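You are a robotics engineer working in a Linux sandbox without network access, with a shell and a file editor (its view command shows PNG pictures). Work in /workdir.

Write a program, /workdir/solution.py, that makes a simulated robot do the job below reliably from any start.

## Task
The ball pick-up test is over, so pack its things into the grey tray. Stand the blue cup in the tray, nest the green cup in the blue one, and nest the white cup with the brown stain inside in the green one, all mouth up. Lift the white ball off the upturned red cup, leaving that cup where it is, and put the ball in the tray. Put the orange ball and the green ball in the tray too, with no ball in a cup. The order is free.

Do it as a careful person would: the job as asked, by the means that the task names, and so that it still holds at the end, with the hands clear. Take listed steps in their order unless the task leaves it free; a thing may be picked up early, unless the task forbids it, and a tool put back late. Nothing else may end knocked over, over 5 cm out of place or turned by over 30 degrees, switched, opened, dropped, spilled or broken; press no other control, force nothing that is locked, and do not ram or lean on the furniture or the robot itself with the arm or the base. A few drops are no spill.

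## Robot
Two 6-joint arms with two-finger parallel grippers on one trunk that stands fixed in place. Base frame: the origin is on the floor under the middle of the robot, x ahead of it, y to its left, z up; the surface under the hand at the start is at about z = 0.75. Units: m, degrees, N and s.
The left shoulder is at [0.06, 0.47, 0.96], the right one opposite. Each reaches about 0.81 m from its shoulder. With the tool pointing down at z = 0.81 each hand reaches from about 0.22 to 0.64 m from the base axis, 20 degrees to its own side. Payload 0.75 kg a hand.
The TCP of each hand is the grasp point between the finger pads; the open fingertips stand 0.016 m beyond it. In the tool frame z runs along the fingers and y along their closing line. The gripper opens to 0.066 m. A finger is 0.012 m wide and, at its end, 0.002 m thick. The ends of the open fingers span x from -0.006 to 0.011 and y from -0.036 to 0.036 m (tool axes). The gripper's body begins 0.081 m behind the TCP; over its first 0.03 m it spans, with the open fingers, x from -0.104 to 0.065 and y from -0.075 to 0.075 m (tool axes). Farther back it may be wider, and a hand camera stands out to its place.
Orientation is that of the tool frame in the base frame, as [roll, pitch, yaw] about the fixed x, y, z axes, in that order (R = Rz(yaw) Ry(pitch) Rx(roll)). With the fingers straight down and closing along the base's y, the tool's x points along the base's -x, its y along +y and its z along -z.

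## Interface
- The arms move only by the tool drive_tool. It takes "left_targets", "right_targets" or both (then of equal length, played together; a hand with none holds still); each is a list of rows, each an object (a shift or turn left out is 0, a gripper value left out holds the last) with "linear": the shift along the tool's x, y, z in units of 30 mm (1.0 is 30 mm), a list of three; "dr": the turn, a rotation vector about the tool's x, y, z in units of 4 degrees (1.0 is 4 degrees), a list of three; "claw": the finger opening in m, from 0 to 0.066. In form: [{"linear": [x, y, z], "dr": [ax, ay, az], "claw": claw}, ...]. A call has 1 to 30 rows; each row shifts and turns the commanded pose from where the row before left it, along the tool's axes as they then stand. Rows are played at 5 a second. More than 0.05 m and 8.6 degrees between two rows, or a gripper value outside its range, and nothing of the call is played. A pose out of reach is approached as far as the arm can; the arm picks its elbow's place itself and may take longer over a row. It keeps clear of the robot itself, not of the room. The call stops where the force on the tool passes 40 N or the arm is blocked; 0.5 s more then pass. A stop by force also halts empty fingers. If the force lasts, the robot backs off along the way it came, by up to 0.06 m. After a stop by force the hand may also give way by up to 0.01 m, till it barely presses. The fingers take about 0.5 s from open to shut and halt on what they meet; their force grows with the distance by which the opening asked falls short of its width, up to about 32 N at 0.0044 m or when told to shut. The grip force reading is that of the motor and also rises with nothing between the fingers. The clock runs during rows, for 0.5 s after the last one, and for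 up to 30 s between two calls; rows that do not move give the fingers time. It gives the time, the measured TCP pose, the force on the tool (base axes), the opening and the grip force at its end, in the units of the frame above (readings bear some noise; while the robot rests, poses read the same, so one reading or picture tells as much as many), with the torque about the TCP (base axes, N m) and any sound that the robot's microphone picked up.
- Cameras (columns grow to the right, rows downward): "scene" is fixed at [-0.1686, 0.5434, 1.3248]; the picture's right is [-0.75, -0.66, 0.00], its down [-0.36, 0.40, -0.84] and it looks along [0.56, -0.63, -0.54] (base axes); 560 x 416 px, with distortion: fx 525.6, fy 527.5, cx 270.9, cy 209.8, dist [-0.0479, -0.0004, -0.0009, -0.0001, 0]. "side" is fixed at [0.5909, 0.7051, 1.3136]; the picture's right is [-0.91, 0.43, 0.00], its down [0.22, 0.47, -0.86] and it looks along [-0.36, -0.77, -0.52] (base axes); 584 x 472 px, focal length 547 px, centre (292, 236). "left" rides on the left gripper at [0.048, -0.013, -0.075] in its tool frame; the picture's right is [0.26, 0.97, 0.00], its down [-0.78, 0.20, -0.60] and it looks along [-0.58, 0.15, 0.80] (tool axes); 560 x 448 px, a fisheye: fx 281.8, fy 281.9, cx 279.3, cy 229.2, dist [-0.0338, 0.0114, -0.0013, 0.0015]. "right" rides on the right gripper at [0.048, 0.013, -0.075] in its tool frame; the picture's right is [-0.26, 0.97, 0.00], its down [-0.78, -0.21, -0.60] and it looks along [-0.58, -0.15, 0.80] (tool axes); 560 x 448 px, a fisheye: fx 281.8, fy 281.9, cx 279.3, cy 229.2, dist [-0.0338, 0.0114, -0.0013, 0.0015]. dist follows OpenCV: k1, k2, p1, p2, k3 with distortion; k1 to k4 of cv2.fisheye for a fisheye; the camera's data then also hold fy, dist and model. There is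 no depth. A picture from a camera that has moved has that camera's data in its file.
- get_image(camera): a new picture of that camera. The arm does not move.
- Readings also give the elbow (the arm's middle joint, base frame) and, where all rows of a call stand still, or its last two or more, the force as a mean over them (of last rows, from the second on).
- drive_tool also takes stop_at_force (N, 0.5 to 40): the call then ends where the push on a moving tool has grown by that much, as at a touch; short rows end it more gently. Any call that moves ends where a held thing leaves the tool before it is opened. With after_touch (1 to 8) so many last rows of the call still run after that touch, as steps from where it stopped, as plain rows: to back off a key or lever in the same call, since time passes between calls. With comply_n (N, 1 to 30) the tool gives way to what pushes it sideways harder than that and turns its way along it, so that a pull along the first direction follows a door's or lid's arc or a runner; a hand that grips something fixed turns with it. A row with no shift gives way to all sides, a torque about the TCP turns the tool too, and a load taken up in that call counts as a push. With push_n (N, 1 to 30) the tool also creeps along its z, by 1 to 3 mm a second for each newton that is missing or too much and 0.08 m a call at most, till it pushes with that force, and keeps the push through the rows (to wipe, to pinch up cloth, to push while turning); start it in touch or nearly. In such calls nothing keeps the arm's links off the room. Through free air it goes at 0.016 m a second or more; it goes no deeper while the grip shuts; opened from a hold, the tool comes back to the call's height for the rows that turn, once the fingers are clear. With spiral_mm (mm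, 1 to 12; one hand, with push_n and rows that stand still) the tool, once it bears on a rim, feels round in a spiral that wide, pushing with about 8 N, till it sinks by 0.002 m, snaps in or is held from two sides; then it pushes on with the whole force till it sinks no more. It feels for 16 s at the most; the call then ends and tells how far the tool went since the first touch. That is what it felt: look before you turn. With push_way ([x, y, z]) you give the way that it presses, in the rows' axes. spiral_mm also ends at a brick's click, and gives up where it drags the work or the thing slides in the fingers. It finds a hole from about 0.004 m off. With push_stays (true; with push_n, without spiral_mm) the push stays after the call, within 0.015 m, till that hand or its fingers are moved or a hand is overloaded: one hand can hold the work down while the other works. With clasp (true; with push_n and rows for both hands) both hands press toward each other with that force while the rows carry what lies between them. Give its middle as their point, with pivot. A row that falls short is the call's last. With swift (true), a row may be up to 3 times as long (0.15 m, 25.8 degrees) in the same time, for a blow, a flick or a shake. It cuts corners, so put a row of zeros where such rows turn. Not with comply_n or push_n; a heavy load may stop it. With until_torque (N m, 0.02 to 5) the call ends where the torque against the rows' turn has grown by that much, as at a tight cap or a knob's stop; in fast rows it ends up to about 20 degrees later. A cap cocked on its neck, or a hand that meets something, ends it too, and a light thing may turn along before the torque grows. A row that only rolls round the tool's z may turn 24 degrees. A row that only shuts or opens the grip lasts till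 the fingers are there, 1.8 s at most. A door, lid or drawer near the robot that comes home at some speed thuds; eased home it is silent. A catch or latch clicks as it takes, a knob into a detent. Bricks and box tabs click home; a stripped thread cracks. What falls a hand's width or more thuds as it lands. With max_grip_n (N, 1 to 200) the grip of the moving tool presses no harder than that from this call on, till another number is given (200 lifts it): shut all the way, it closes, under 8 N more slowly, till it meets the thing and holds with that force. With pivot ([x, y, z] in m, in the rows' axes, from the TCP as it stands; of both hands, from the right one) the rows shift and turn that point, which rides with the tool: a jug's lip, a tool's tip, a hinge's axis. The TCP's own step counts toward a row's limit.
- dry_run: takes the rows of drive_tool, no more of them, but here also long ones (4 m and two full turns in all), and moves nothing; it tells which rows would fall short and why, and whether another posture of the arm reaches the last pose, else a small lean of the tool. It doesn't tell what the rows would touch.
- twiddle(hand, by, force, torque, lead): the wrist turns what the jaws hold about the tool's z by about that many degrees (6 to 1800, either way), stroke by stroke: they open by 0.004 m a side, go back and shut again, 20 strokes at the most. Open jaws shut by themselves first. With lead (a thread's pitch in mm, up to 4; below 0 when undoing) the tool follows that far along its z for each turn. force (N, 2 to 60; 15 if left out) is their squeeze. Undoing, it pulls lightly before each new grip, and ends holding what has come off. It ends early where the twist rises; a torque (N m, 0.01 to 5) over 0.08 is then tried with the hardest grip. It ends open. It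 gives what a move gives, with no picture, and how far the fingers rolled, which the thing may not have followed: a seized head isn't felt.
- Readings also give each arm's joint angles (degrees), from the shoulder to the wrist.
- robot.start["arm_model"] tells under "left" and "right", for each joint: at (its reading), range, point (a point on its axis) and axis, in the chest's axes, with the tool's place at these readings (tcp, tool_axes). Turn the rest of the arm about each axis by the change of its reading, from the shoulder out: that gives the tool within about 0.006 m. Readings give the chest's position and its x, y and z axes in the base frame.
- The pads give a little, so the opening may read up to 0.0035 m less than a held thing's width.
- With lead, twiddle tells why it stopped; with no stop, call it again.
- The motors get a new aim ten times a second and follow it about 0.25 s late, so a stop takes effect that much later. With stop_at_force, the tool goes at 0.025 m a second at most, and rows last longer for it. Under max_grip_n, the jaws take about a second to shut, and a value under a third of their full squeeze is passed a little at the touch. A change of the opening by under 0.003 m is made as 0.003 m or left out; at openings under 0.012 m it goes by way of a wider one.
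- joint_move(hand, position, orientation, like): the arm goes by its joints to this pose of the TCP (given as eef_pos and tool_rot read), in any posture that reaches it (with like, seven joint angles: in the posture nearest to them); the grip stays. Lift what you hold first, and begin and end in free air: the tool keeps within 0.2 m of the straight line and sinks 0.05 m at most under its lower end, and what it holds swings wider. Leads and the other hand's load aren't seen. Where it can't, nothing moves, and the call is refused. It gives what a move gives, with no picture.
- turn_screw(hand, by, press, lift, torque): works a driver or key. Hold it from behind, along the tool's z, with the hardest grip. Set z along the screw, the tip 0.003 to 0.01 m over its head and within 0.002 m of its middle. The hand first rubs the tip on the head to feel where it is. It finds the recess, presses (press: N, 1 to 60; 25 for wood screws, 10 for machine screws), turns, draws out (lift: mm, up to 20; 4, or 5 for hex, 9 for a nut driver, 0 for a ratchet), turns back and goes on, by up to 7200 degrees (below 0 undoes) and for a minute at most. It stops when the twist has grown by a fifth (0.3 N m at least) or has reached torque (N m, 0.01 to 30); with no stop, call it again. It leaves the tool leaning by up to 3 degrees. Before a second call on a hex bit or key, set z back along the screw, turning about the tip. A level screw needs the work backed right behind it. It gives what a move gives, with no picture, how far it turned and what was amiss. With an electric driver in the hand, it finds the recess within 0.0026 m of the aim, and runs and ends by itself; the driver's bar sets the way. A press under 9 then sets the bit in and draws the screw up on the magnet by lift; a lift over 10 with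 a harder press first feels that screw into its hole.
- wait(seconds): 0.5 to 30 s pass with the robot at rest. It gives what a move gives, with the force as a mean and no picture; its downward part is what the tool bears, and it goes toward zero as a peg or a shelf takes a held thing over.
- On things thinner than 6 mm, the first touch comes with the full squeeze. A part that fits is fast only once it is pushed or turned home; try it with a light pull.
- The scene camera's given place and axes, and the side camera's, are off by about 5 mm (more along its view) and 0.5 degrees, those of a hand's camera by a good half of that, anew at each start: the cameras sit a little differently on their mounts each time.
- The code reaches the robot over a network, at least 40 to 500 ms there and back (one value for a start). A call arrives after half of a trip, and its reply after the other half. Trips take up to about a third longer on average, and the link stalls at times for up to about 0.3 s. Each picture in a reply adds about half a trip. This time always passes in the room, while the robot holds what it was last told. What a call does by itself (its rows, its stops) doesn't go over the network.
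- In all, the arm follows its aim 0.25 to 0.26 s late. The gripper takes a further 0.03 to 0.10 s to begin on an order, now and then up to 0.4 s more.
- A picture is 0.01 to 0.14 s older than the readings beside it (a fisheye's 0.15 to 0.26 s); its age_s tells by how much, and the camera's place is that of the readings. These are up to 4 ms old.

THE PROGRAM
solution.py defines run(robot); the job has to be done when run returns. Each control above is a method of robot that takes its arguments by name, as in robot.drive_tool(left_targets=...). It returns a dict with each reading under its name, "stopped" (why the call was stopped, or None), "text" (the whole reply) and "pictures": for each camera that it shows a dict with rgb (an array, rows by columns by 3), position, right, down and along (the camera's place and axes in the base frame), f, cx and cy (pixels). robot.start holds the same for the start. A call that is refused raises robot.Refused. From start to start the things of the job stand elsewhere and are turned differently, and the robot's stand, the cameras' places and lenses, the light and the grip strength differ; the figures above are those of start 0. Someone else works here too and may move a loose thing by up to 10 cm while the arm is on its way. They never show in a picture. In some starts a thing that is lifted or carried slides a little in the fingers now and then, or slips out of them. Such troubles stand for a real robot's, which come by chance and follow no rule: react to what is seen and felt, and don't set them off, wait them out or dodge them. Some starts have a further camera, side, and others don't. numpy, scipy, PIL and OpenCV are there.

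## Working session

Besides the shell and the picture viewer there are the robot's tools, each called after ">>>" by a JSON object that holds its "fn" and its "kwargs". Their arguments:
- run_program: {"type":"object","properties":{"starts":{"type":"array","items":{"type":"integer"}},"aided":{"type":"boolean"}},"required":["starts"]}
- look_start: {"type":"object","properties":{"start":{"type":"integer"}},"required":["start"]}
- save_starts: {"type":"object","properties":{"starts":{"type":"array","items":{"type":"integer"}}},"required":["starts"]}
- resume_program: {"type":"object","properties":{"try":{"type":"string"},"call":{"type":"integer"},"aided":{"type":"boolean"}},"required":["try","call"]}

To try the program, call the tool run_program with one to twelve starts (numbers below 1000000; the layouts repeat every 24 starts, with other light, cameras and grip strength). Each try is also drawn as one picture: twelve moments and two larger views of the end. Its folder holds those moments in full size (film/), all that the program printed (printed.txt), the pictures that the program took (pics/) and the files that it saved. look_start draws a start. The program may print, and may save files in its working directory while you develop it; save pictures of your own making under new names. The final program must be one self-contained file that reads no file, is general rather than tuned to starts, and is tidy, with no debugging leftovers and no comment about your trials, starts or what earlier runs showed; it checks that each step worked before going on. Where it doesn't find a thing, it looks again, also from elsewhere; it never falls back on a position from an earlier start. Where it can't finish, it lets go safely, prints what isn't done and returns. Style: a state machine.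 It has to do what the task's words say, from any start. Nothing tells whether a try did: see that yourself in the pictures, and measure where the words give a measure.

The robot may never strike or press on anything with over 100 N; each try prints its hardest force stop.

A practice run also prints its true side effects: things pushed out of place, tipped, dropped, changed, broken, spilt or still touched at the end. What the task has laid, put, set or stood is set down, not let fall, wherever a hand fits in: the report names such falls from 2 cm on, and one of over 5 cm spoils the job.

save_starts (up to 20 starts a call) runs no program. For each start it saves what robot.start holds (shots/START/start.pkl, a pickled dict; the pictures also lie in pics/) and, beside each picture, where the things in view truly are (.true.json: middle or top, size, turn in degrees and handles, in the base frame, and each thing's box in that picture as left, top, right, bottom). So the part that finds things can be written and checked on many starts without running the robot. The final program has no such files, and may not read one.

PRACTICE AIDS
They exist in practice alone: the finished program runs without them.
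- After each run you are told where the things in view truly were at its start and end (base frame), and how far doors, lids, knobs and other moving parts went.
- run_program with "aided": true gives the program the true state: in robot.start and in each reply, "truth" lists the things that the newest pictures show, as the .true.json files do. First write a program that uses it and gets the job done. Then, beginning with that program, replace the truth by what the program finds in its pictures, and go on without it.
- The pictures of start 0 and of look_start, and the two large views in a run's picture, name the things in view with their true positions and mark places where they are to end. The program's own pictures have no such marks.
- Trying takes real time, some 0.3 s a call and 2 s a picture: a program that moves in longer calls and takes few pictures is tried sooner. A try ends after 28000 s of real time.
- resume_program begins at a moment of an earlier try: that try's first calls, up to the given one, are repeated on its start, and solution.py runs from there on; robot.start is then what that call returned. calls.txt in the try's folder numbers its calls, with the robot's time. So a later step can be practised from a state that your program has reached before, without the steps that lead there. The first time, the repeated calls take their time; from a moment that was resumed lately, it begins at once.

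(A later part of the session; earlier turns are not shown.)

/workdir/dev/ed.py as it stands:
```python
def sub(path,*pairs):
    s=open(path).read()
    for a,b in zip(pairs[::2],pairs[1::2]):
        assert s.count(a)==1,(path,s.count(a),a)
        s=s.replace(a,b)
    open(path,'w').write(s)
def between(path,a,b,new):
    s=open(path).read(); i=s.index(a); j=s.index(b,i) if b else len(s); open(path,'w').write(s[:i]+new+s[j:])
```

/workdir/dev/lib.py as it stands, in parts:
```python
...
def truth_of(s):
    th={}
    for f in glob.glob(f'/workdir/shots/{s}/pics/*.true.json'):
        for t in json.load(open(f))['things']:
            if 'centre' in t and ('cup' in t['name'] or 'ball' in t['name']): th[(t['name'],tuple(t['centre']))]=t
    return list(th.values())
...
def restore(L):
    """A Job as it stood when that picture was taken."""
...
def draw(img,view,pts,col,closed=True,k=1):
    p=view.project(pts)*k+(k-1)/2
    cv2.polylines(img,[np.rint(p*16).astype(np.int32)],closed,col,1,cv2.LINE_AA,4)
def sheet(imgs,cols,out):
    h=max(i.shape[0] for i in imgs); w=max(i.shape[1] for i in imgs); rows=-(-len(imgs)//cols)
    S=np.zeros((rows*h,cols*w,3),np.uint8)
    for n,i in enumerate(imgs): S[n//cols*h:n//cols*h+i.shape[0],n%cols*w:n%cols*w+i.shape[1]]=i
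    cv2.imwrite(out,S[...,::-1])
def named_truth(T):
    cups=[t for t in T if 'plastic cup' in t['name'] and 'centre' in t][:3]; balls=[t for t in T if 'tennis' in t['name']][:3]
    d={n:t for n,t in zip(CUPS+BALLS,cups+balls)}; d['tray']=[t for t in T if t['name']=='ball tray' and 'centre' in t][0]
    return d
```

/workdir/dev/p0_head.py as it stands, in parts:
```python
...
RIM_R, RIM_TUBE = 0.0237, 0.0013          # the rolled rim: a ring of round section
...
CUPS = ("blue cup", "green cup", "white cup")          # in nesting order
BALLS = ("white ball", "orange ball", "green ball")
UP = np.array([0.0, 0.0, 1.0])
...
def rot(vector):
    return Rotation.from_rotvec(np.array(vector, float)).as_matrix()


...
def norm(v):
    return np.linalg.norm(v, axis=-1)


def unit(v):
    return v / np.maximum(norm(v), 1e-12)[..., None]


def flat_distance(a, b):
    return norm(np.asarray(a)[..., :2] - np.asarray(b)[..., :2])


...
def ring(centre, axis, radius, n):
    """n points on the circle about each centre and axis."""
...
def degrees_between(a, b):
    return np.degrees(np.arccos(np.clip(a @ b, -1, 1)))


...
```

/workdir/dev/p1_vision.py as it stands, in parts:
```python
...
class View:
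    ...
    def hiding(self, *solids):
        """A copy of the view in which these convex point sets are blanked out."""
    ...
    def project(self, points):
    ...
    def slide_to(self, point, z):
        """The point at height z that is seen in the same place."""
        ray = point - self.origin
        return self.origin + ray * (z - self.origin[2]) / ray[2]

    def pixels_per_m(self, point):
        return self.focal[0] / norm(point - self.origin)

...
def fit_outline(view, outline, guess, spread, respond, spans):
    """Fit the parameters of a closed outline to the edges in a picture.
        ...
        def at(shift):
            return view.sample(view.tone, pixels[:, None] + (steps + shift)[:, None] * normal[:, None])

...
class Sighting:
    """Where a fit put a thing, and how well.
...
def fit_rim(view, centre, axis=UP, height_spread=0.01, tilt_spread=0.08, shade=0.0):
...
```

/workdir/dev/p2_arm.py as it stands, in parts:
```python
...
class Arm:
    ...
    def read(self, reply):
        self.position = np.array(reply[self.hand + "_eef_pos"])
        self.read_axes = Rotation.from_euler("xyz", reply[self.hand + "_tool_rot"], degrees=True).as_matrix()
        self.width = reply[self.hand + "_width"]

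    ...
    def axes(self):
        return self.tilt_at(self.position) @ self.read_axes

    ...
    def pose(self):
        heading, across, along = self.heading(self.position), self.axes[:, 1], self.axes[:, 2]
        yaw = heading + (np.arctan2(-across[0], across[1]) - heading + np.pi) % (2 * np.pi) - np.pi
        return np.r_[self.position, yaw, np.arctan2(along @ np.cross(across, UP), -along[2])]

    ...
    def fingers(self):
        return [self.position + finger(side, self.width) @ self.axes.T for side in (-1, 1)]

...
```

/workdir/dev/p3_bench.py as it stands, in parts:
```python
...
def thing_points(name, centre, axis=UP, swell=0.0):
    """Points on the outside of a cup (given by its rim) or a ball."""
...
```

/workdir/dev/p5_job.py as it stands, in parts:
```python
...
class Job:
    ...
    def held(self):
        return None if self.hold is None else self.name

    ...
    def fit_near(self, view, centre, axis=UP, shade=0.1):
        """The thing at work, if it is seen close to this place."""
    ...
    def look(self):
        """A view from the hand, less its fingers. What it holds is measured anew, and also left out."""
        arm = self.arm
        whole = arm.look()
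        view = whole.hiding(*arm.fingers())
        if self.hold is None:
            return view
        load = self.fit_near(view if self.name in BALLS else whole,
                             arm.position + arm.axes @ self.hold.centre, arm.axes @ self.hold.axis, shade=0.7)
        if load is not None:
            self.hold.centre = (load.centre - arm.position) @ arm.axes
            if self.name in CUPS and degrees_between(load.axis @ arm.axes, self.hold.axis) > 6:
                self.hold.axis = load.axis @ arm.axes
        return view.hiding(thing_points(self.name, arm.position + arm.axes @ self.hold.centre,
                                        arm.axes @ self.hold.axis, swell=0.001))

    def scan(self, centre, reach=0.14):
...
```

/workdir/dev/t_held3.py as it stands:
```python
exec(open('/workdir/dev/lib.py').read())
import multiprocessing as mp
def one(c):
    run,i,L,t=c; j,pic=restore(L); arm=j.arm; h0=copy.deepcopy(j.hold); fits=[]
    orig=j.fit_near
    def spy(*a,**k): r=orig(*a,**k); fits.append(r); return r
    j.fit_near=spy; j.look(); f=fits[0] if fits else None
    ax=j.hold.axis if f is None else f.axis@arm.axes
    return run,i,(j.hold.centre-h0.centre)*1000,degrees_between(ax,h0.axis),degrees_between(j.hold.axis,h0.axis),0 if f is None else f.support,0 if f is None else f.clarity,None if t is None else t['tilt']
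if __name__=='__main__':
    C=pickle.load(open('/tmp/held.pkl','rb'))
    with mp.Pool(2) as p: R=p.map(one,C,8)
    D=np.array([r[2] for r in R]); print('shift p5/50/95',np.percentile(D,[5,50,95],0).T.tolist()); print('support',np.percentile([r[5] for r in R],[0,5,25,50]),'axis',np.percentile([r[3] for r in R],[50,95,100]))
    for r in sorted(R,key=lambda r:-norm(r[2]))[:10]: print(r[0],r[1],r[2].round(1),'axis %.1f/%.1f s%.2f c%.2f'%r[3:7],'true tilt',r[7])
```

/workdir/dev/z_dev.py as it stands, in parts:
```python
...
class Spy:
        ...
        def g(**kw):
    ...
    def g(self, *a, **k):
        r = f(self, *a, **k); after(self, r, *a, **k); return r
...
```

View /workdir/view/see.png

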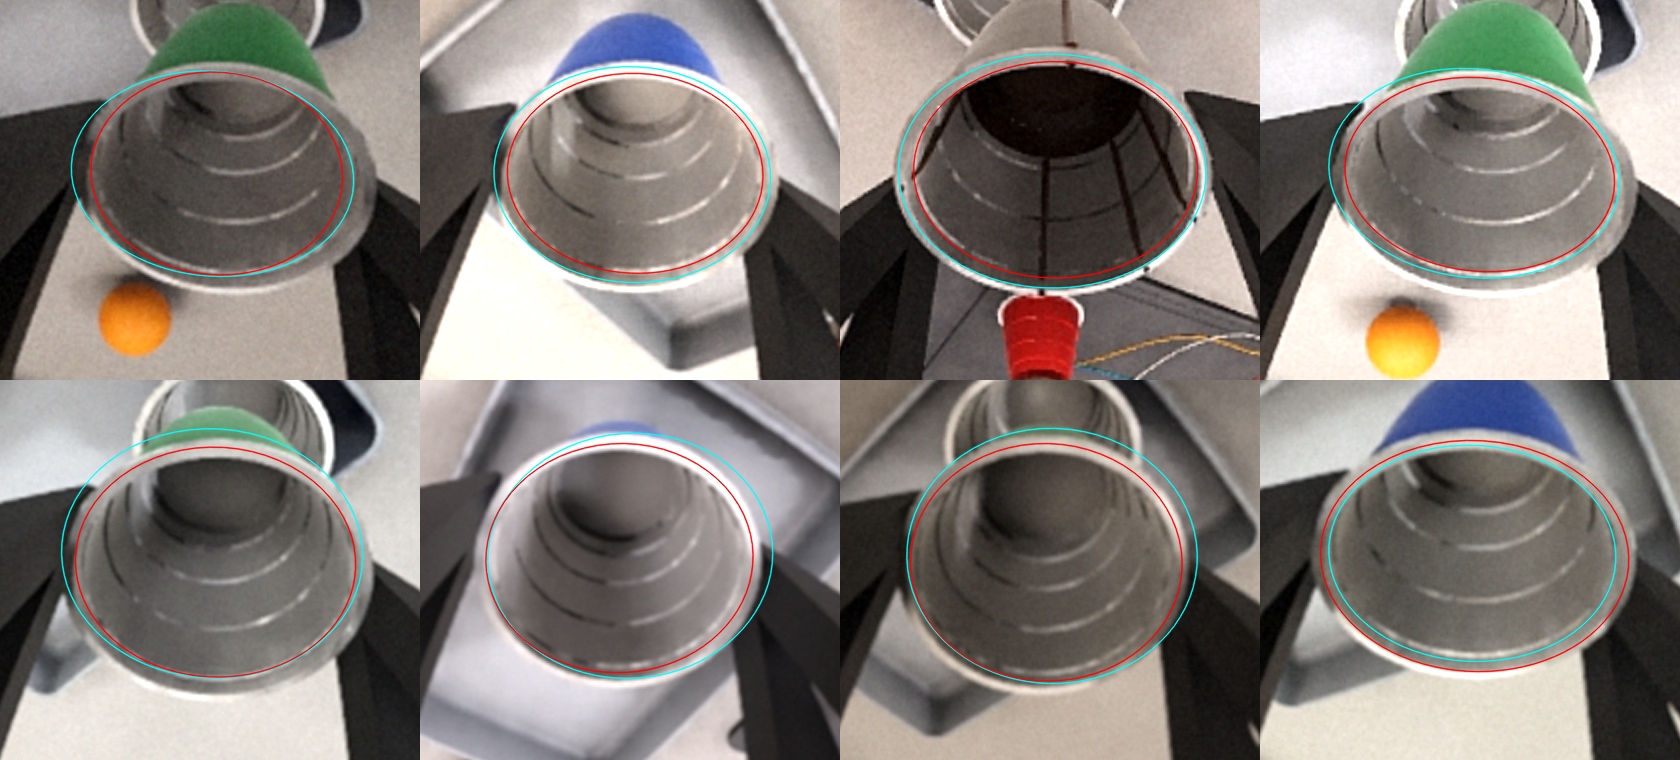

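```bash
cd /workdir && export OMP_NUM_THREADS=1 && cat > dev/t_held5.py <<'E'
exec(open('/workdir/dev/lib.py').read())
import itertools
C=pickle.load(open('/tmp/held.pkl','rb')); imgs=[]
for a in sys.argv[1:]:
    run,i=a.split(':'); c=[c for c in C if c[0]==run and c[1]==int(i)][0]
    j,pic=restore(c[2]); arm=j.arm; v=arm.look(); c0=arm.position+arm.axes@j.hold.centre; a0=arm.axes@j.hold.axis
    ray=unit(c0-v.origin); u=unit(np.cross(ray,UP)); w=np.cross(ray,u); t=time.process_time()
    F=[fit_rim(v,c0+np.array(d)@np.array([u*.002,w*.002,ray*.005]),a0,shade=.7) for d in itertools.product((-1,0,1),repeat=3)]
    F.sort(key=lambda f:-f.support-f.clarity); print(a,'%.2fs'%(time.process_time()-t)); shown=[]
    for f in F:
        if all(norm(f.centre-g.centre)>.0015 for g in shown) and len(shown)<3:
            shown.append(f); print('   ',((f.centre-arm.position)@arm.axes*1000).round(1),'ax %.1f s%.2f c%.2f'%(degrees_between(f.axis,a0),f.support,f.clarity))
    k=2; img=np.clip(cv2.resize(pic['rgb'],None,fx=k,fy=k,interpolation=cv2.INTER_CUBIC)*1.4,0,255).astype(np.uint8)
    draw(img,v,ring(F[0].centre,F[0].axis,RIM_R,72),(255,0,0),k=k)
    p=(v.project(c0)*k).astype(int); imgs.append(img[p[1]-190:p[1]+190,p[0]-210:p[0]+210].copy())
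sheet(imgs,min(4,len(imgs)),'/workdir/view/see.png')
E
python3 dev/t_held5.py 019_start3027:9 013_start90124:4 019_start3027:27 013_start777003:10 009_start1015:10 010_start1024:4 007_start1:10 010_start1030:4
```

```text
019_start3027:9 0.86s
    [1.8 2.4 1.9] ax 3.7 s0.90 c1.46
    [0.1 3.  7.3] ax 4.6 s0.88 c1.39
    [1.8 2.7 3.7] ax 2.4 s0.78 c1.37
013_start90124:4 0.47s
    [1.9 2.1 7.8] ax 4.2 s0.85 c1.53
    [2.9 1.6 6.7] ax 0.7 s0.78 c1.43
    [3.5 1.1 5.3] ax 1.5 s0.76 c1.41
019_start3027:27 0.69s
    [ 1.5 -0.9  5.2] ax 3.1 s0.89 c2.05
    [ 0.6 -0.9  7.8] ax 1.4 s0.93 c1.99
    [-0.7 -1.5  5.4] ax 1.9 s0.81 c1.64
013_start777003:10 0.69s
    [-0.2  2.8  7.5] ax 2.6 s0.85 c1.36
    [1.7 2.5 3.8] ax 0.8 s0.79 c1.39
    [1.  2.4 5.2] ax 0.6 s0.79 c1.28
009_start1015:10 0.83s
    [1.  2.2 3.3] ax 1.4 s0.82 c1.43
    [0.3 2.7 4.6] ax 0.9 s0.76 c1.37
    [-0.9  1.8  7. ] ax 2.8 s0.81 c1.22
010_start1024:4 0.79s
    [-0.9 -0.8  6.1] ax 5.9 s0.86 c1.56
    [-0.6 -1.3  4.2] ax 3.0 s0.92 c1.45
    [-3.6  2.   9.9] ax 7.4 s0.72 c1.19
007_start1:10 0.83s
    [ 0.6 -0.4  3.5] ax 3.2 s0.96 c1.58
    [ 0.4 -0.2  5.4] ax 1.7 s0.83 c1.57
    [-0.3  0.3  6.8] ax 1.7 s0.83 c1.54
010_start1030:4 0.84s
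    [ 4.3 -0.4 -3.6] ax 0.2 s0.94 c1.59
    [ 3.6  0.4 -1.1] ax 1.5 s0.76 c1.32
    [ 2.7 -1.2  2.3] ax 6.3 s0.82 c1.21
```

View /workdir/view/see.png

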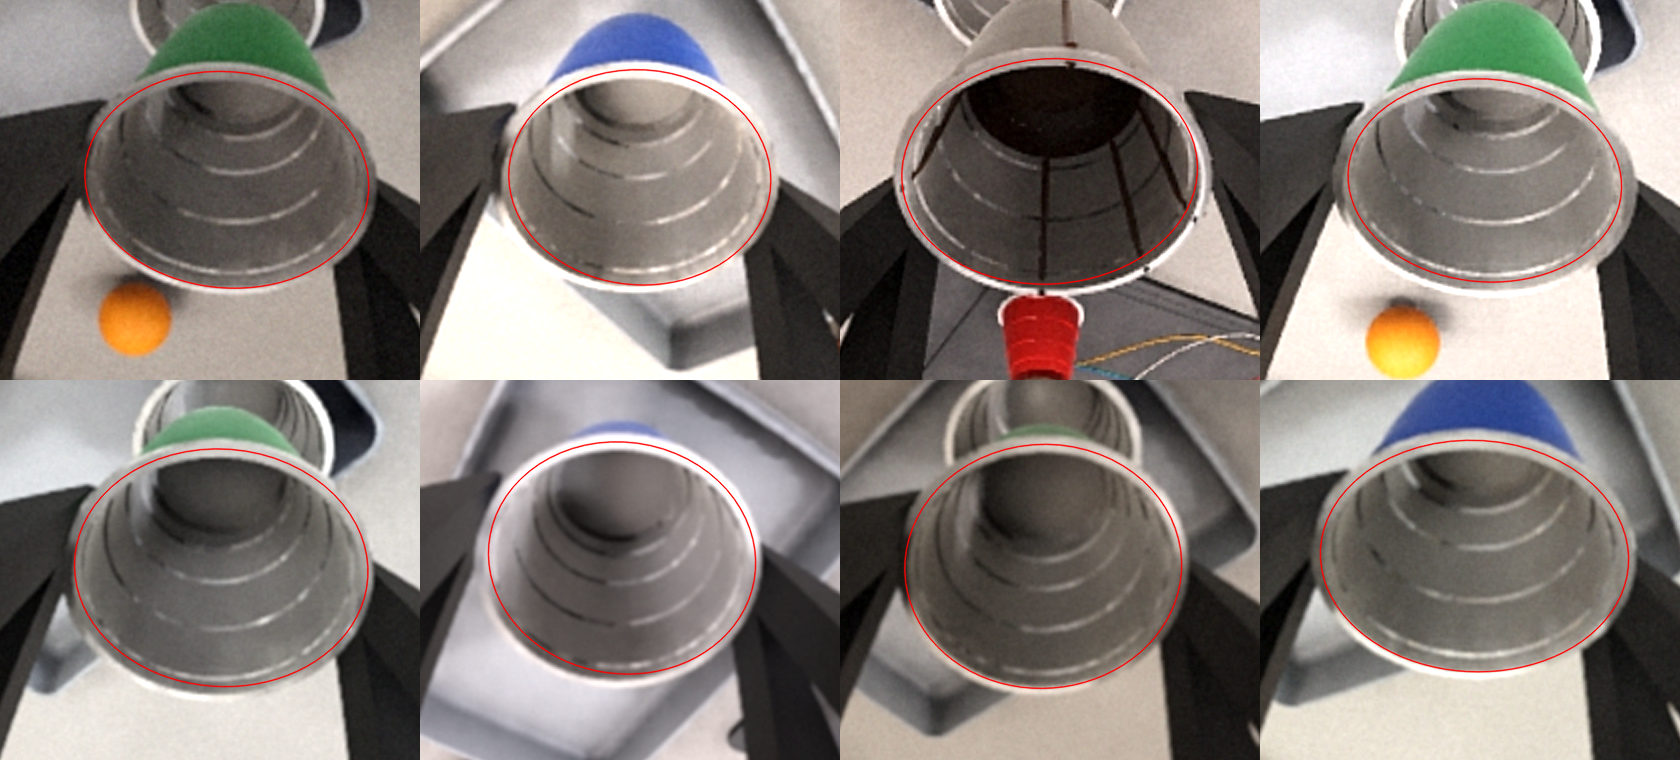

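```bash
cd /workdir && export OMP_NUM_THREADS=1 && cat > dev/t_held6.py <<'E'
exec(open('/workdir/dev/lib.py').read())
import itertools, multiprocessing as mp
def fit_close(view, centre, axis, beyond, inner_w, spans):
    half = RIM_TUBE * view.pixels_per_m(centre)
    towards = unit(ring(centre, axis, RIM_R, 72) - centre) @ unit(np.cross(np.cross(axis, view.origin - centre), axis))
    inner_share = inner_w * np.clip(2 * towards - 0.5, 0, 1)[:, None]
    def outline(x): return ring(x[:3], rot([x[3], x[4], 0]) @ axis, RIM_R, 72)
    def respond(at):
        on, off, far = at(half - 1), at(half + 1), at(3 * half)
        inner = (at(1 - half) - at(-1 - half))[..., 0]
        f=lambda s: np.sign(s)*np.log1p(abs(s) / 0.05)
        outer = f(norm(on - off)) - beyond * f(norm(at(half+2) - far)/2)
        return inner_share * f(inner) + (1 - inner_share) * outer
    x, q = fit_outline(view, outline, np.r_[centre, 0, 0], [0.01, 0.01, .01, .08, .08], respond, [a*half+b for a,b in spans])
    return Sighting(x[:3], q, rot([x[3], x[4], 0]) @ axis)
S1=[(1,2),(.5,1.5),(0,2)]; S2=[(2.5,2),(1.5,2),(1,1.5),(.5,1.5),(0,2)]
def along(v,c0,a0,**k):
    F=[fit_close(v,v.slide_to(c0,c0[2]+dz),a0,**k) for dz in (-.006,0,.006)]
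    return max(F,key=lambda f:f.support+f.clarity-10*norm(f.centre-c0))
V={'old':lambda j,v,c,a:j.fit_near(v,c,a,shade=.7),
   'b0 S1':lambda j,v,c,a:along(v,c,a,beyond=0,inner_w=.5,spans=S1),
   'b0 S2':lambda j,v,c,a:along(v,c,a,beyond=0,inner_w=.5,spans=S2),
   'b.5 S2':lambda j,v,c,a:along(v,c,a,beyond=.5,inner_w=.5,spans=S2),
   'b.5 i.7 S2':lambda j,v,c,a:along(v,c,a,beyond=.5,inner_w=.7,spans=S2),
   'b.8 S2':lambda j,v,c,a:along(v,c,a,beyond=.8,inner_w=.5,spans=S2),
   }
def one(c):
    run,i,L,t=c; j,pic=restore(L); arm=j.arm; v=arm.look(); c0=arm.position+arm.axes@j.hold.centre; a0=arm.axes@j.hold.axis; out={}
    for k,f in V.items():
        r=f(j,v,c0,a0)
        out[k]=np.r_[(r.centre-arm.position)@arm.axes*1000,np.degrees(r.axis@arm.axes)[:2],r.support,r.clarity,np.nan if t is None else (r.centre[2]-t['centre'][2]-.0212)*1000,np.nan if t is None else degrees_between(r.axis,UP)-t['tilt']]
    return (run,L['name'],tuple(L['hold']['centre'])),i,out
if __name__=='__main__':
    C=pickle.load(open('/tmp/held.pkl','rb'))
    with mp.Pool(2) as p: R=p.map(one,C,8)
    pickle.dump(R,open('/tmp/h6.pkl','wb'))
    for k in V:
        D=np.array([a[2][k]-b[2][k] for a,b in zip(R,R[1:]) if a[0]==b[0]]); A=np.array([r[2][k] for r in R])
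        print('%-11s'%k,'step mm p50/90/100',np.percentile(norm(D[:,:3]),[50,90,100]).round(1),'deg',np.percentile(norm(D[:,3:5]),[50,90,100]).round(1),'xyz mean',A[:,:3].mean(0).round(1),'sd',A[:,:3].std(0).round(1),'s p0/5/50',np.percentile(A[:,5],[0,5,50]),'zerr %.1f+-%.1f tilt %.1f+-%.1f'%(np.nanmean(A[:,7]),np.nanstd(A[:,7]),np.nanmean(A[:,8]),np.nanstd(A[:,8])))
E
time python3 dev/t_held6.py
```

```text
old         step mm p50/90/100 [ 0.6  2.9 10.3] deg [0.6 4.4 7.1] xyz mean [1.8 0.3 3.3] sd [2.  1.2 2.2] s p0/5/50 [0.68 0.78 0.88] zerr -2.1+-2.3 tilt 1.2+-1.7
b0 S1       step mm p50/90/100 [0.7 4.1 9.4] deg [ 1.1  7.  14.4] xyz mean [1.5 0.2 4.6] sd [1.9 0.9 3. ] s p0/5/50 [0.54 0.67 0.83] zerr -3.8+-3.4 tilt 2.8+-2.3
b0 S2       step mm p50/90/100 [0.6 1.4 5.8] deg [ 0.6  4.9 14.6] xyz mean [1.7 0.3 3.5] sd [1.7 1.1 1.9] s p0/5/50 [0.68 0.74 0.88] zerr -2.6+-2.1 tilt 2.9+-3.0
b.5 S2      step mm p50/90/100 [0.7 1.5 7.9] deg [ 0.9  5.2 15.1] xyz mean [1.7 0.4 3.7] sd [1.8 1.1 2.1] s p0/5/50 [0.58 0.67 0.85] zerr -2.6+-2.1 tilt 2.6+-3.1
b.5 i.7 S2  step mm p50/90/100 [ 0.6  1.5 15.1] deg [ 0.8  5.4 15.8] xyz mean [1.7 0.4 3.5] sd [1.7 1.1 2. ] s p0/5/50 [0.58 0.67 0.86] zerr -2.5+-2.0 tilt 2.8+-3.2
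b.8 S2      step mm p50/90/100 [ 0.7  1.7 12.9] deg [ 0.9  5.1 14.6] xyz mean [1.7 0.3 3.7] sd [1.7 1.1 2.1] s p0/5/50 [0.56 0.6  0.81] zerr -2.7+-2.2 tilt 2.3+-3.0
real	2m33.868s
user	4m54.078s
sys	0m3.102s
```

```bash
cd /workdir && export OMP_NUM_THREADS=1 && python3 - <<'E'
s=open('dev/t_held6.py').read()
i=s.index('def fit_close'); j=s.index('def one(c)')
s=s[:i]+'''def fit_close(view, centre, axis, shade, spans, far_share=.15, colour=0, tilt=.08, sat=0):
    half = RIM_TUBE * view.pixels_per_m(centre)
    towards = unit(ring(centre, axis, RIM_R, 72) - centre) @ unit(np.cross(np.cross(axis, view.origin - centre), axis))
    inner_share = np.interp(towards,[-.25,.45],[far_share,.64])[:, None]
    def outline(x): return ring(x[:3], rot([x[3], x[4], 0]) @ axis, RIM_R, 72)
    def respond(at):
        inner = (at(1 - half) - at(-1 - half))[..., 0]
        step = at(half - 1) - at(half + 1)
        outer = np.hypot(np.maximum(step[...,0], -shade * step[...,0]), colour*norm(step[...,1:]))
        f=lambda s: np.sign(s)*np.log1p(abs(s) / 0.05)
        return inner_share * f(inner) + (1 - inner_share) * f(outer)
    x, q = fit_outline(view, outline, np.r_[centre, 0, 0], [0.01, 0.01, .01, tilt, tilt], respond, [a*half+b for a,b in spans])
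    return Sighting(x[:3], q, rot([x[3], x[4], 0]) @ axis)
S1=[(1,2),(.5,1.5),(0,2)]; S2=[(2.5,2),(1.5,2),(1,1.5),(.5,1.5),(0,2)]; S3=[(2.5,2),(1,2),(.5,1.5),(0,2)]
def along(v,c0,a0,**k):
    F=[fit_close(v,v.slide_to(c0,c0[2]+dz),a0,**k) for dz in (-.006,0,.006)]
    return max(F,key=lambda f:f.support+f.clarity-10*norm(f.centre-c0))
V={'old S3':lambda j,v,c,a:along(v,c,a,shade=.7,spans=S3),
   'far0':lambda j,v,c,a:along(v,c,a,shade=.7,spans=S3,far_share=0),
   'far0 col':lambda j,v,c,a:along(v,c,a,shade=.7,spans=S3,far_share=0,colour=1),
   'far.3':lambda j,v,c,a:along(v,c,a,shade=.7,spans=S3,far_share=.3),
   'sh1':lambda j,v,c,a:along(v,c,a,shade=1,spans=S3),
   'sh.4':lambda j,v,c,a:along(v,c,a,shade=.4,spans=S3),
   'tilt.02':lambda j,v,c,a:along(v,c,a,shade=.7,spans=S3,tilt=.02),
   }
'''+s[j:]
open('dev/t_held6.py','w').write(s)
E
time python3 dev/t_held6.py
```

```text
old S3      step mm p50/90/100 [0.7 2.6 8.5] deg [ 0.9  5.2 14.4] xyz mean [1.7 0.3 3.5] sd [1.8 1.2 2. ] s p0/5/50 [0.61 0.73 0.85] zerr -2.4+-2.2 tilt 2.7+-2.7
far0        step mm p50/90/100 [0.6 2.1 7.7] deg [ 0.6  5.6 19.6] xyz mean [1.7 0.4 3.5] sd [1.8 1.1 2.1] s p0/5/50 [0.69 0.75 0.88] zerr -2.5+-2.2 tilt 2.9+-3.1
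far0 col    step mm p50/90/100 [0.6 2.1 7.7] deg [ 0.7  5.9 19.6] xyz mean [1.8 0.4 3.5] sd [1.8 1.1 2.1] s p0/5/50 [0.67 0.74 0.88] zerr -2.4+-2.2 tilt 2.8+-3.2
far.3       step mm p50/90/100 [ 0.7  4.5 12.2] deg [ 1.1  6.5 13.3] xyz mean [1.6 0.3 3.9] sd [1.7 1.2 2.2] s p0/5/50 [0.67 0.75 0.85] zerr -2.8+-2.4 tilt 2.6+-2.4
sh1         step mm p50/90/100 [0.6 3.8 8.4] deg [ 0.8  6.6 12.3] xyz mean [1.6 0.3 3.8] sd [1.7 1.2 2.1] s p0/5/50 [0.68 0.75 0.86] zerr -2.7+-2.4 tilt 2.7+-2.6
sh.4        step mm p50/90/100 [0.6 2.8 7.8] deg [ 0.8  5.1 14.9] xyz mean [1.7 0.3 3.5] sd [1.8 1.1 2.2] s p0/5/50 [0.6  0.71 0.85] zerr -2.5+-2.4 tilt 2.7+-3.0
tilt.02     step mm p50/90/100 [0.6 1.9 6.4] deg [0.5 2.3 4.9] xyz mean [1.5 0.3 4.1] sd [1.6 1.2 2.2] s p0/5/50 [0.69 0.75 0.85] zerr -3.2+-2.7 tilt 0.8+-1.5
real	2m23.385s
user	4m30.161s
sys	0m2.497s
```

```bash
cd /workdir && export OMP_NUM_THREADS=1 && python3 - <<'E'
s=open('dev/t_held6.py').read()
i=s.index("V={"); j=s.index('def one(c)')
s=s[:i]+'''V={'far0 t.02 S2':lambda j,v,c,a:along(v,c,a,shade=.7,spans=S2,far_share=0,tilt=.02),
   'far0 t.02 S2 c':lambda j,v,c,a:along(v,c,a,shade=1,spans=S2,far_share=0,tilt=.02,colour=1),
   'far0 t.03 S2 c':lambda j,v,c,a:along(v,c,a,shade=.7,spans=S2,far_share=0,tilt=.03,colour=1),
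   'far0 t.01 S2 c':lambda j,v,c,a:along(v,c,a,shade=.7,spans=S2,far_share=0,tilt=.01,colour=1),
   'far-.2 t.02 S2':lambda j,v,c,a:along(v,c,a,shade=.7,spans=S2,far_share=-.2,tilt=.02,colour=1),
   }
'''+s[j:]
open('dev/t_held6.py','w').write(s)
E
time python3 dev/t_held6.py
```

```text
far0 t.02 S2 step mm p50/90/100 [0.6 2.  6.5] deg [0.4 2.2 4. ] xyz mean [1.5 0.3 4. ] sd [1.7 1.2 2.3] s p0/5/50 [0.68 0.76 0.88] zerr -3.2+-2.6 tilt 0.7+-1.6
far0 t.02 S2 c step mm p50/90/100 [ 0.6  2.1 12.1] deg [0.5 1.9 5.1] xyz mean [1.5 0.3 4.2] sd [1.7 1.2 2.4] s p0/5/50 [0.68 0.78 0.88] zerr -3.4+-2.8 tilt 0.8+-1.5
far0 t.03 S2 c step mm p50/90/100 [0.6 2.5 8.3] deg [ 0.5  3.6 10.6] xyz mean [1.6 0.3 3.9] sd [1.7 1.2 2.4] s p0/5/50 [0.67 0.76 0.88] zerr -3.0+-2.7 tilt 1.4+-1.8
far0 t.01 S2 c step mm p50/90/100 [ 0.5  2.7 10. ] deg [0.2 0.9 1.6] xyz mean [1.4 0.3 4.3] sd [1.7 1.3 2.4] s p0/5/50 [0.58 0.74 0.85] zerr -3.3+-2.8 tilt -0.3+-1.2
far-.2 t.02 S2 step mm p50/90/100 [ 0.5  1.9 16.6] deg [0.4 2.3 5.9] xyz mean [1.6 0.3 3.7] sd [1.6 1.2 2.3] s p0/5/50 [0.54 0.76 0.88] zerr -2.8+-2.5 tilt 0.5+-1.5
real	2m5.649s
user	3m57.615s
sys	0m2.510s
```

```bash
cd /workdir && export OMP_NUM_THREADS=1 && python3 - <<'E'
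s=open('dev/t_held6.py').read()
i=s.index("V={"); j=s.index('def one(c)')
s=s[:i]+'''def multi(j,v,c,a,pen,n=6,r=.0025,first=True,**k):
    F=[j.fit_near(v,c,a,shade=.7)] if first else []
    ray=unit(c-v.origin)
    for g in ring(c,ray,r,n): F+= [fit_rim(v,g+d*ray,a,shade=.7,**k) for d in (-.002,.003)]
    return max(F,key=lambda f:f.support+f.clarity-pen*norm(f.centre-c))
V={'multi10':lambda j,v,c,a:multi(j,v,c,a,10),
   'multi30':lambda j,v,c,a:multi(j,v,c,a,30),
   'multi30 t.04':lambda j,v,c,a:multi(j,v,c,a,30,tilt_spread=.04),
   }
'''+s[j:]
open('dev/t_held6.py','w').write(s)
E
time python3 dev/t_held6.py
```

```text
multi10     step mm p50/90/100 [0.5 2.4 8.4] deg [0.5 4.  6.8] xyz mean [1.7 0.2 3.4] sd [1.6 1.2 2.2] s p0/5/50 [0.72 0.82 0.89] zerr -2.3+-2.4 tilt 1.2+-1.6
multi30     step mm p50/90/100 [0.5 1.9 8.4] deg [0.5 4.2 6.8] xyz mean [1.7 0.2 3.3] sd [1.6 1.2 2.1] s p0/5/50 [0.72 0.81 0.89] zerr -2.2+-2.4 tilt 1.2+-1.6
multi30 t.04 step mm p50/90/100 [0.5 2.1 7.6] deg [0.5 3.9 6.9] xyz mean [1.7 0.3 3.3] sd [1.7 1.2 2.1] s p0/5/50 [0.74 0.82 0.89] zerr -2.2+-2.4 tilt 1.1+-1.6
real	4m5.604s
user	7m48.888s
sys	0m2.643s
```

```bash
cd /workdir && export OMP_NUM_THREADS=1 && cat > dev/t_held7.py <<'E'
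"""Replay the holds; error of (rim beneath - held rim) against the truth, for several dampings along the ray."""
exec(open('/workdir/dev/lib.py').read())
import itertools, multiprocessing as mp
def one(group):
    out=[]
    for damp,lateral in ((0,0),(.5,0),(.7,0),(.85,0),(1,0),(.7,1)):
        h=None
        for run,i,L,t in group:
            if t is None: return []
            j,pic=restore(L); arm=j.arm; h=j.hold.centre if h is None else h; whole=arm.look()
            c=arm.position+arm.axes@h; a=arm.axes@j.hold.axis; f=j.fit_near(whole,c,a,shade=.7); ray=unit(c-whole.origin)
            if lateral: f=max([f]+[fit_rim(whole,g,a,shade=.7) for g in ring(c,ray,.0025,6)],key=lambda f:f.support+f.clarity-30*norm(f.centre-c))
            d=f.centre-c; c=c+d-damp*(d@ray)*ray; h=(c-arm.position)@arm.axes
            if L['state']=='set_down' and j.bench.stack and flat_distance(j.goal,j.bench.at[j.bench.stack[-1]])<.03:
                v=whole.hiding(*arm.fingers(),thing_points(j.name,c,a,swell=.001)); top=j.bench.stack[-1]; r=j.fit_near(v,j.bench.at[top])
                if r is None: continue
                e=((r.centre-c)-(np.array(named_truth(L['truth'])[top]['centre'])-t['centre']))*1000@rot(arm.pose[3]*UP)
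                out.append(((damp,lateral),run,i,e))
    return out
if __name__=='__main__':
    C=pickle.load(open('/tmp/held.pkl','rb')); G=[list(g) for k,g in itertools.groupby(C,lambda c:(c[0],tuple(c[2]['hold']['centre']))) ]
    G=[g for g in G if g[0][2]['bench']['stack']]
    with mp.Pool(2) as p: R=sum(p.map(one,G,2),[])
    for k in dict.fromkeys(r[0] for r in R):
        E=np.array([r[3] for r in R if r[0]==k]); print(k,len(E),'mean',E.mean(0),'sd',E.std(0),'xy p50/90/100',np.percentile(norm(E[:,:2]),[50,90,100]))
E
time python3 dev/t_held7.py
```

```text
(0, 0) 49 mean [-1.61 -0.2   3.66] sd [1.22 1.01 2.19] xy p50/90/100 [1.89 3.39 4.87]
(0.5, 0) 49 mean [-1.42 -0.24  3.31] sd [1.19 0.97 1.95] xy p50/90/100 [1.7  2.98 5.47]
(0.7, 0) 50 mean [-1.31 -0.2   3.4 ] sd [1.18 0.94 2.41] xy p50/90/100 [1.74 2.92 4.5 ]
(0.85, 0) 49 mean [-1.07 -0.23  2.79] sd [1.24 0.93 1.56] xy p50/90/100 [1.74 2.71 4.89]
(1, 0) 47 mean [-0.87 -0.27  2.48] sd [1.44 0.91 1.58] xy p50/90/100 [1.52 2.85 5.33]
(0.7, 1) 50 mean [-1.26 -0.18  3.33] sd [1.16 0.98 2.17] xy p50/90/100 [1.73 2.91 4.5 ]
real	2m25.908s
user	4m34.551s
sys	0m1.533s
```

```bash
cd /workdir && export OMP_NUM_THREADS=1 && python3 - <<'E'
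exec(open('dev/ed.py').read())
sub('dev/p5_job.py','''        load = self.fit_near(view if self.name in BALLS else whole,
                             arm.position + arm.axes @ self.hold.centre, arm.axes @ self.hold.axis, shade=0.7)
        if load is not None:
            self.hold.centre = (load.centre - arm.position) @ arm.axes
            if self.name in CUPS and degrees_between(load.axis @ arm.axes, self.hold.axis) > 6:
                self.hold.axis = load.axis @ arm.axes
        return view.hiding(thing_points(self.name, arm.position + arm.axes @ self.hold.centre,
                                        arm.axes @ self.hold.axis, swell=0.001))
''','''        centre, axis = arm.position + arm.axes @ self.hold.centre, arm.axes @ self.hold.axis
        load = self.fit_near(view if self.name in BALLS else whole, centre, axis, shade=0.7)
        if load is not None and self.name in BALLS:
            centre = load.centre
        elif load is not None:      # a rim shows its direction from the camera better than its distance or its tilt
            ray = unit(load.centre - view.origin)
            centre = load.centre + 0.6 * ray * (ray @ (centre - load.centre))
            axis = load.axis if degrees_between(load.axis, axis) > 8 else axis
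        self.hold = Sighting((centre - arm.position) @ arm.axes, axis=axis @ arm.axes)
        return view.hiding(thing_points(self.name, centre, axis, swell=0.001))
''')
E
python3 dev/t_held3.py | head -8; cat dev/z_fault.py; cat dev/faults.py
```

```text
shift p5/50/95 [[-2.8942766284424115, -1.0558951753413774, 2.5442182033542586], [-1.593512923991855, 0.26366301257946206, 2.150916929760532], [-2.503647429366005, -0.1606651083707628, 1.4868306274403364]]
support [0.68 0.78 0.83 0.88] axis [2.18 4.81 9.25]
008_start18 4 [-4.9 -0.1 -3.3] axis 1.1/0.0 s0.86 c1.73 true tilt 1
008_start18 3 [-4.7 -0.4 -3.2] axis 0.9/0.0 s0.88 c1.83 true tilt 1
019_start3027 9 [-1.3  1.3  4.3] axis 7.0/0.0 s0.74 c1.14 true tilt 3
009_start1013 3 [-3.7  1.9 -1.5] axis 1.8/0.0 s0.79 c1.52 true tilt 6
008_start12 3 [-3.3  0.7 -2.9] axis 0.7/0.0 s0.96 c2.30 true tilt 1
009_start1021 10 [-4.2 -0.5 -1.2] axis 5.2/0.0 s0.86 c1.58 true tilt 7

# ======================= development fault injection (not part of the final program)
PENDING = []; ARMED = []
_send = Arm.send
def send(self, rows, **options):
    if ARMED and len(rows) > 2 and "claw" not in rows[0]:
        k = int(ARMED.pop() * (len(rows) - 2)); log("FAULT slip at row", k, "of", len(rows))
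        _send(self, rows[:k] + [dict(rows[k], claw=0.066), rows[k + 1]])
        _send(self, [{"linear": [0, 0, 0]}] * 3 + [{"claw": 0.0}])
        self.aim_axes, self.ways = self.read_axes, np.zeros(4)
        raise Stopped("slip")
    return _send(self, rows, **options)
Arm.send = send
def inject(state):
    f = getattr(Job, state)
    def g(self):
        for fault in PENDING:
            if fault[0] == self.name and fault[1] == state:
                PENDING.remove(fault); b = self.bench
                if fault[2] == "slip": ARMED.append(fault[3])
                elif fault[2] == "shift":
                    log("FAULT shift", fault); b.at[self.name] = b.at[self.name] + np.r_[fault[3], 0]; self.goal = self.goal + np.r_[fault[3], 0, 0, 0]
                elif fault[2] == "tray":
                    log("FAULT tray", fault); b.put_tray(Sighting(b.tray.centre + np.r_[fault[3][:2], 0], yaw=b.tray.yaw + fault[3][2]))
                elif fault[2] == "end": return None
                break
        return f(self)
    g.__name__ = state
    setattr(Job, state, g)
for _n in ("approach", "grip", "carry", "set_down"): inject(_n)
_run = run
def run(robot):
    tray = [t["centre"] for t in robot.start["truth"] if t["name"] == "ball tray" and "centre" in t][0]
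    key = min(FAULTS, key=lambda k: flat_distance(k, tray))
    PENDING.extend(FAULTS[key]); log("faults", PENDING)
    if ("no side",  None) in [p[:2] for p in PENDING]:
        robot.start["pictures"].pop("side")
    _run(robot)
"""python3 dev/faults.py '{layout: [(thing, state, kind, value), ...]}' -> builds solution.py with fault injection."""
import sys,glob,json
spec=eval(sys.argv[1]); table={}
for lay,f in spec.items():
    for p in glob.glob(f'/workdir/shots/{lay%24}/pics/*.true.json'):
        c=[t['centre'] for t in json.load(open(p))['things'] if t['name']=='ball tray' and 'centre' in t]
        if c: table[tuple(c[0][:2])]=f
src=''.join(open(f).read() for f in sorted(glob.glob('/workdir/dev/p[0-9]_*.py'))+['/workdir/dev/z_dev.py','/workdir/dev/z_fault.py'])
open('/workdir/solution.py','w').write(src+'FAULTS = %r\n'%table); compile(src,'s','exec'); print(table)
```

```bash
cd /workdir && export OMP_NUM_THREADS=1 && cat > dev/t_slide.py <<'E'
"""If the held thing had slid or turned in the fingers: is it measured anew after two looks?"""
exec(open('/workdir/dev/lib.py').read())
import itertools, multiprocessing as mp
CASES=[((0,0,-.005),0),((0,0,-.010),0),((.006,0,0),0),((-.006,0,-.004),0),((0,0,0),15),((0,0,0),-15),((0,0,-.004),28),((0,0,-.004),-28)]
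def one(group):
    def replay(shift,turn):
        h=None
        for run,i,L,t in group[:2]:
            j,pic=restore(L)
            if h is None: h=Sighting(j.hold.centre+shift,axis=rot([0,np.radians(turn),0])@j.hold.axis)
            j.hold=h; j.look(); h=j.hold
        return h
    ref=replay(np.zeros(3),0)
    return [(norm((h.centre-ref.centre)[:2])*1000,abs(h.centre-ref.centre)[2]*1000,degrees_between(h.axis,ref.axis)) for h in (replay(np.array(s),t) for s,t in CASES)]
if __name__=='__main__':
    C=pickle.load(open('/tmp/held.pkl','rb')); G=[list(g) for k,g in itertools.groupby(C,lambda c:(c[0],tuple(c[2]['hold']['centre'])))][::4]
    with mp.Pool(2) as p: R=np.array(p.map(one,G,2))
    for k,c in enumerate(CASES): print(c,'xy',np.percentile(R[:,k,0],[50,90,100]).round(1),'z',np.percentile(R[:,k,1],[50,90,100]).round(1),'deg',np.percentile(R[:,k,2],[50,90,100]).round(1))
E
time python3 dev/t_slide.py
```

```text
((0, 0, -0.005), 0) xy [0.9 1.5 1.8] z [1.4 2.4 3.1] deg [0. 0. 0.]
((0, 0, -0.01), 0) xy [2.  2.9 5.5] z [ 3.2  6.9 10.6] deg [ 0.   0.  10.7]
((0.006, 0, 0), 0) xy [0.6 1.  3.1] z [0.9 1.5 5.6] deg [0. 0. 0.]
((-0.006, 0, -0.004), 0) xy [0.2 1.  2.8] z [0.3 1.3 2.6] deg [0.  0.  8.6]
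((0, 0, 0), 15) xy [0.1 0.7 1. ] z [0.1 1.3 2.3] deg [ 2.5  4.7 15. ]
((0, 0, 0), -15) xy [0.1 0.7 1. ] z [0.1 0.8 2.3] deg [2.4 4.1 5.3]
((0, 0, -0.004), 28) xy [0.7 1.3 2.2] z [1.  2.2 4.3] deg [2.1 3.6 7.9]
((0, 0, -0.004), -28) xy [0.7 1.3 2.2] z [1.  2.2 4.3] deg [2.1 3.6 7.9]
real	1m17.110s
user	2m16.533s
sys	0m3.927s
```

```bash
cd /workdir && export OMP_NUM_THREADS=1 && cat dev/t_plan.py; python3 - <<'E'
exec(open('/workdir/dev/lib.py').read())
for s in range(24):
    T=truth_of(s); T+= [t for t in truth_of(s+24 if s<16 else 3000+s) if tuple(t['centre']) not in [tuple(u['centre']) for u in T]]
    w=[t for t in T if 'tennis' in t['name'] and t['centre'][2]>.8][0]['centre']; o=np.array([w[0]-.587,w[1]+.03])
    cups=[t for t in T if 'plastic cup' in t['name'] and t['centre'][2]<.773]; balls=[t for t in T if 'tennis' in t['name'] and t['centre'][2]<.8]; tr=[t for t in T if t['name']=='ball tray'][0]
    f=lambda t:'%4.0f %4.0f'%tuple((np.array(t['centre'][:2])-o)*1000)
    print('%2d'%s,'stand %3.0f %4.0f'%tuple(o*1000),'| tray',f(tr),'%4.0f'%(tr['yaw']%180),'| cups',' ; '.join(f(t)+('s' if 'stain' in t['name'] else ' ') for t in cups),'| balls',' ; '.join(map(f,balls)))
E
```

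```text
exec(open('dev/lib.py').read())
class R: pass
starts=[int(a) for a in sys.argv[1:]] or range(24)
for s in starts:
    r=R(); r.start=pickle.load(open(f'shots/{s}/start.pkl','rb'))
    arms=[Arm(r,'left'),Arm(r,'right')]; b=Bench(); t0=time.time()
    for c in ('side','scene'): b.observe(View(r.start['pictures'][c]),BENCH)
    miss=[n for n in CUPS+BALLS if n not in b.at]
    print('start',s,'missing',miss,'tray',None if b.tray is None else np.r_[b.tray.centre[:2],np.degrees(b.tray.yaw)],'%.1fs'%(time.time()-t0))
    if b.tray is None: continue
    todo=[n for n in CUPS+BALLS if n in b.at]
    for _ in range(10):
        if not todo: break
        n=todo[0]; t0=time.time()
        p=plan_transfer(b,arms,n)
        if p is None: print('   NO PLAN',n); todo.pop(0); continue
        arm,pose,relay=p; other=arms[arm is arms[0]]
        leans=LEANS if n in BALLS else pose[4:5]
        g,c=plan_release(b,arm,other,n,relay,GRIP_POINT,leans); i=np.argmin(c); g=g[i]
        arm.position=pose[:3]; arm.read_axes=tool_axes(pose); arm.width=.045
        w=plan_carry(b,arm,n,GRIP_POINT,g)
        f1=b.gaps(placed(hand_points(OPEN),pose),[n]); f2=b.gaps(placed(hand_points(RELEASE_WIDTH if n in BALLS else OPEN),g),[n]+(b.stack if n in CUPS else []))
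        spot=placed(GRIP_POINT[None],g)[0]
        print('   %-11s %-5s %s pick turn %4.0f lean %2.0f gap %3.0f/%3.0f | put turn %4.0f lean %2.0f gap %3.0f/%3.0f cost %.1f at %s z %.3f det %.2f %.1fs'%(n,arm.hand,'RELAY' if relay else '     ',np.degrees(pose[3]-arm.heading(pose)),np.degrees(pose[4]),f1[0].min()*1e3,f1[1].min()*1e3,np.degrees(g[3]-arm.heading(g)),np.degrees(g[4]),f2[0].min()*1e3,f2[1].min()*1e3,c[i],np.round(b.in_tray_frame(spot)[:2]*1000),w[0][2],norm((w[1]-(w[0]+w[2])/2)[:2]),time.time()-t0))
        b.at[n]=spot
        if not relay:
            todo.pop(0)
            if n in CUPS:
                if b.stack: del b.at[b.stack[-1]]
                b.stack.append(n); b.at[n]=at_height(spot,b.stack_height())
 0 stand   0  100 | tray  336 -128  106 | cups  425  139  ;  281  182  ;  343   63s | balls  524 -199 ;  340 -274
 1 stand -50   50 | tray  343 -121   85 | cups  414  162  ;  393  245  ;  329   16s | balls  526 -251 ;  353 -329
 2 stand   0  100 | tray  459  -48   90 | cups  305  153  ;  371  351  ;  320   44s | balls  420 -223 ;  386 -335
 3 stand   0  100 | tray  374 -186   82 | cups  342   36  ;  429  107  ;  203  158s | balls  521 -297 ;  414 -326
 4 stand   0    0 | tray  339 -104  163 | cups  342  165  ;  415  316  ;  229   25s | balls  487 -128 ;  334 -350
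 5 stand -50   50 | tray  432   -8  107 | cups  411  230  ;  324  146  ;  274  -35s | balls  482 -366 ;  418 -392
 6 stand -50    0 | tray  415  -43   84 | cups  371  123  ;  410  357  ;  289  211s | balls  410 -252 ;  368 -405
 7 stand   0  100 | tray  366 -133   97 | cups  412  105  ;  248  151  ;  240   13s | balls  486 -370 ;  387 -334
 8 stand   0   50 | tray  309 -101   10 | cups  357  162  ;  291  296  ;  202   82s | balls  651 -300 ;  429 -424
 9 stand   0 -100 | tray  370  -59  128 | cups  343  224  ;  252  246  ;  341  103s | balls  556 -218 ;  372 -226
10 stand -50   50 | tray  313 -124   99 | cups  394  247  ;  298  269  ;  389  117s | balls  608 -320 ;  405 -289
11 stand   0  100 | tray  366  -99  148 | cups  370  134  ;  417  288  ;  267  156s | balls  507 -259 ;  360 -432
12 stand   0 -100 | tray  418  -37  165 | cups  379  128  ;  407  286  ;  244   88s | balls  572 -222 ;  388 -233
13 stand -50  100 | tray  364  -71  156 | cups  404  110  ;  384  351  ;  283   73s | balls  394 -219 ;  332 -252
14 stand   0  100 | tray  387 -108   74 | cups  408   94  ;  250  284  ;  256    0s | balls  556 -259 ;  403 -412
15 stand   0    0 | tray  414 -122  100 | cups  412   90  ;  351  260  ;  238   46s | balls  640 -309 ;  294 -310
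16 stand -50  100 | tray  440  -80   90 | cups  384   54  ;  331  276  ;  302  113s | balls  458 -204 ;  367 -220
17 stand  50  150 | tray  400  -40   65 | cups  299  139  ;  343  224  ;  186   71s | balls  590 -355 ;  369 -370
18 stand  50  -50 | tray  427 -107   74 | cups  399   57  ;  335  333  ;  188   11s | balls  559 -219 ;  352 -421
19 stand   0    0 | tray  358 -112  128 | cups  401   53  ;  249  283  ;  276   94s | balls  678 -223 ;  331 -337
20 stand   0  100 | tray  340 -158   28 | cups  356  146  ;  357  280  ;  269   21s | balls  489 -115 ;  385 -372
21 stand -50  100 | tray  446  -27   99 | cups  426  134  ;  370  267  ;  333   -4s | balls  411 -215 ;  338 -309
22 stand -50    0 | tray  327 -141   81 | cups  392   52  ;  269  287  ;  295  154s | balls  644 -189 ;  407 -363
23 stand   0 -100 | tray  340 -134    8 | cups  310   62  ;  290  308  ;  202   81s | balls  634 -210 ;  350 -243
```

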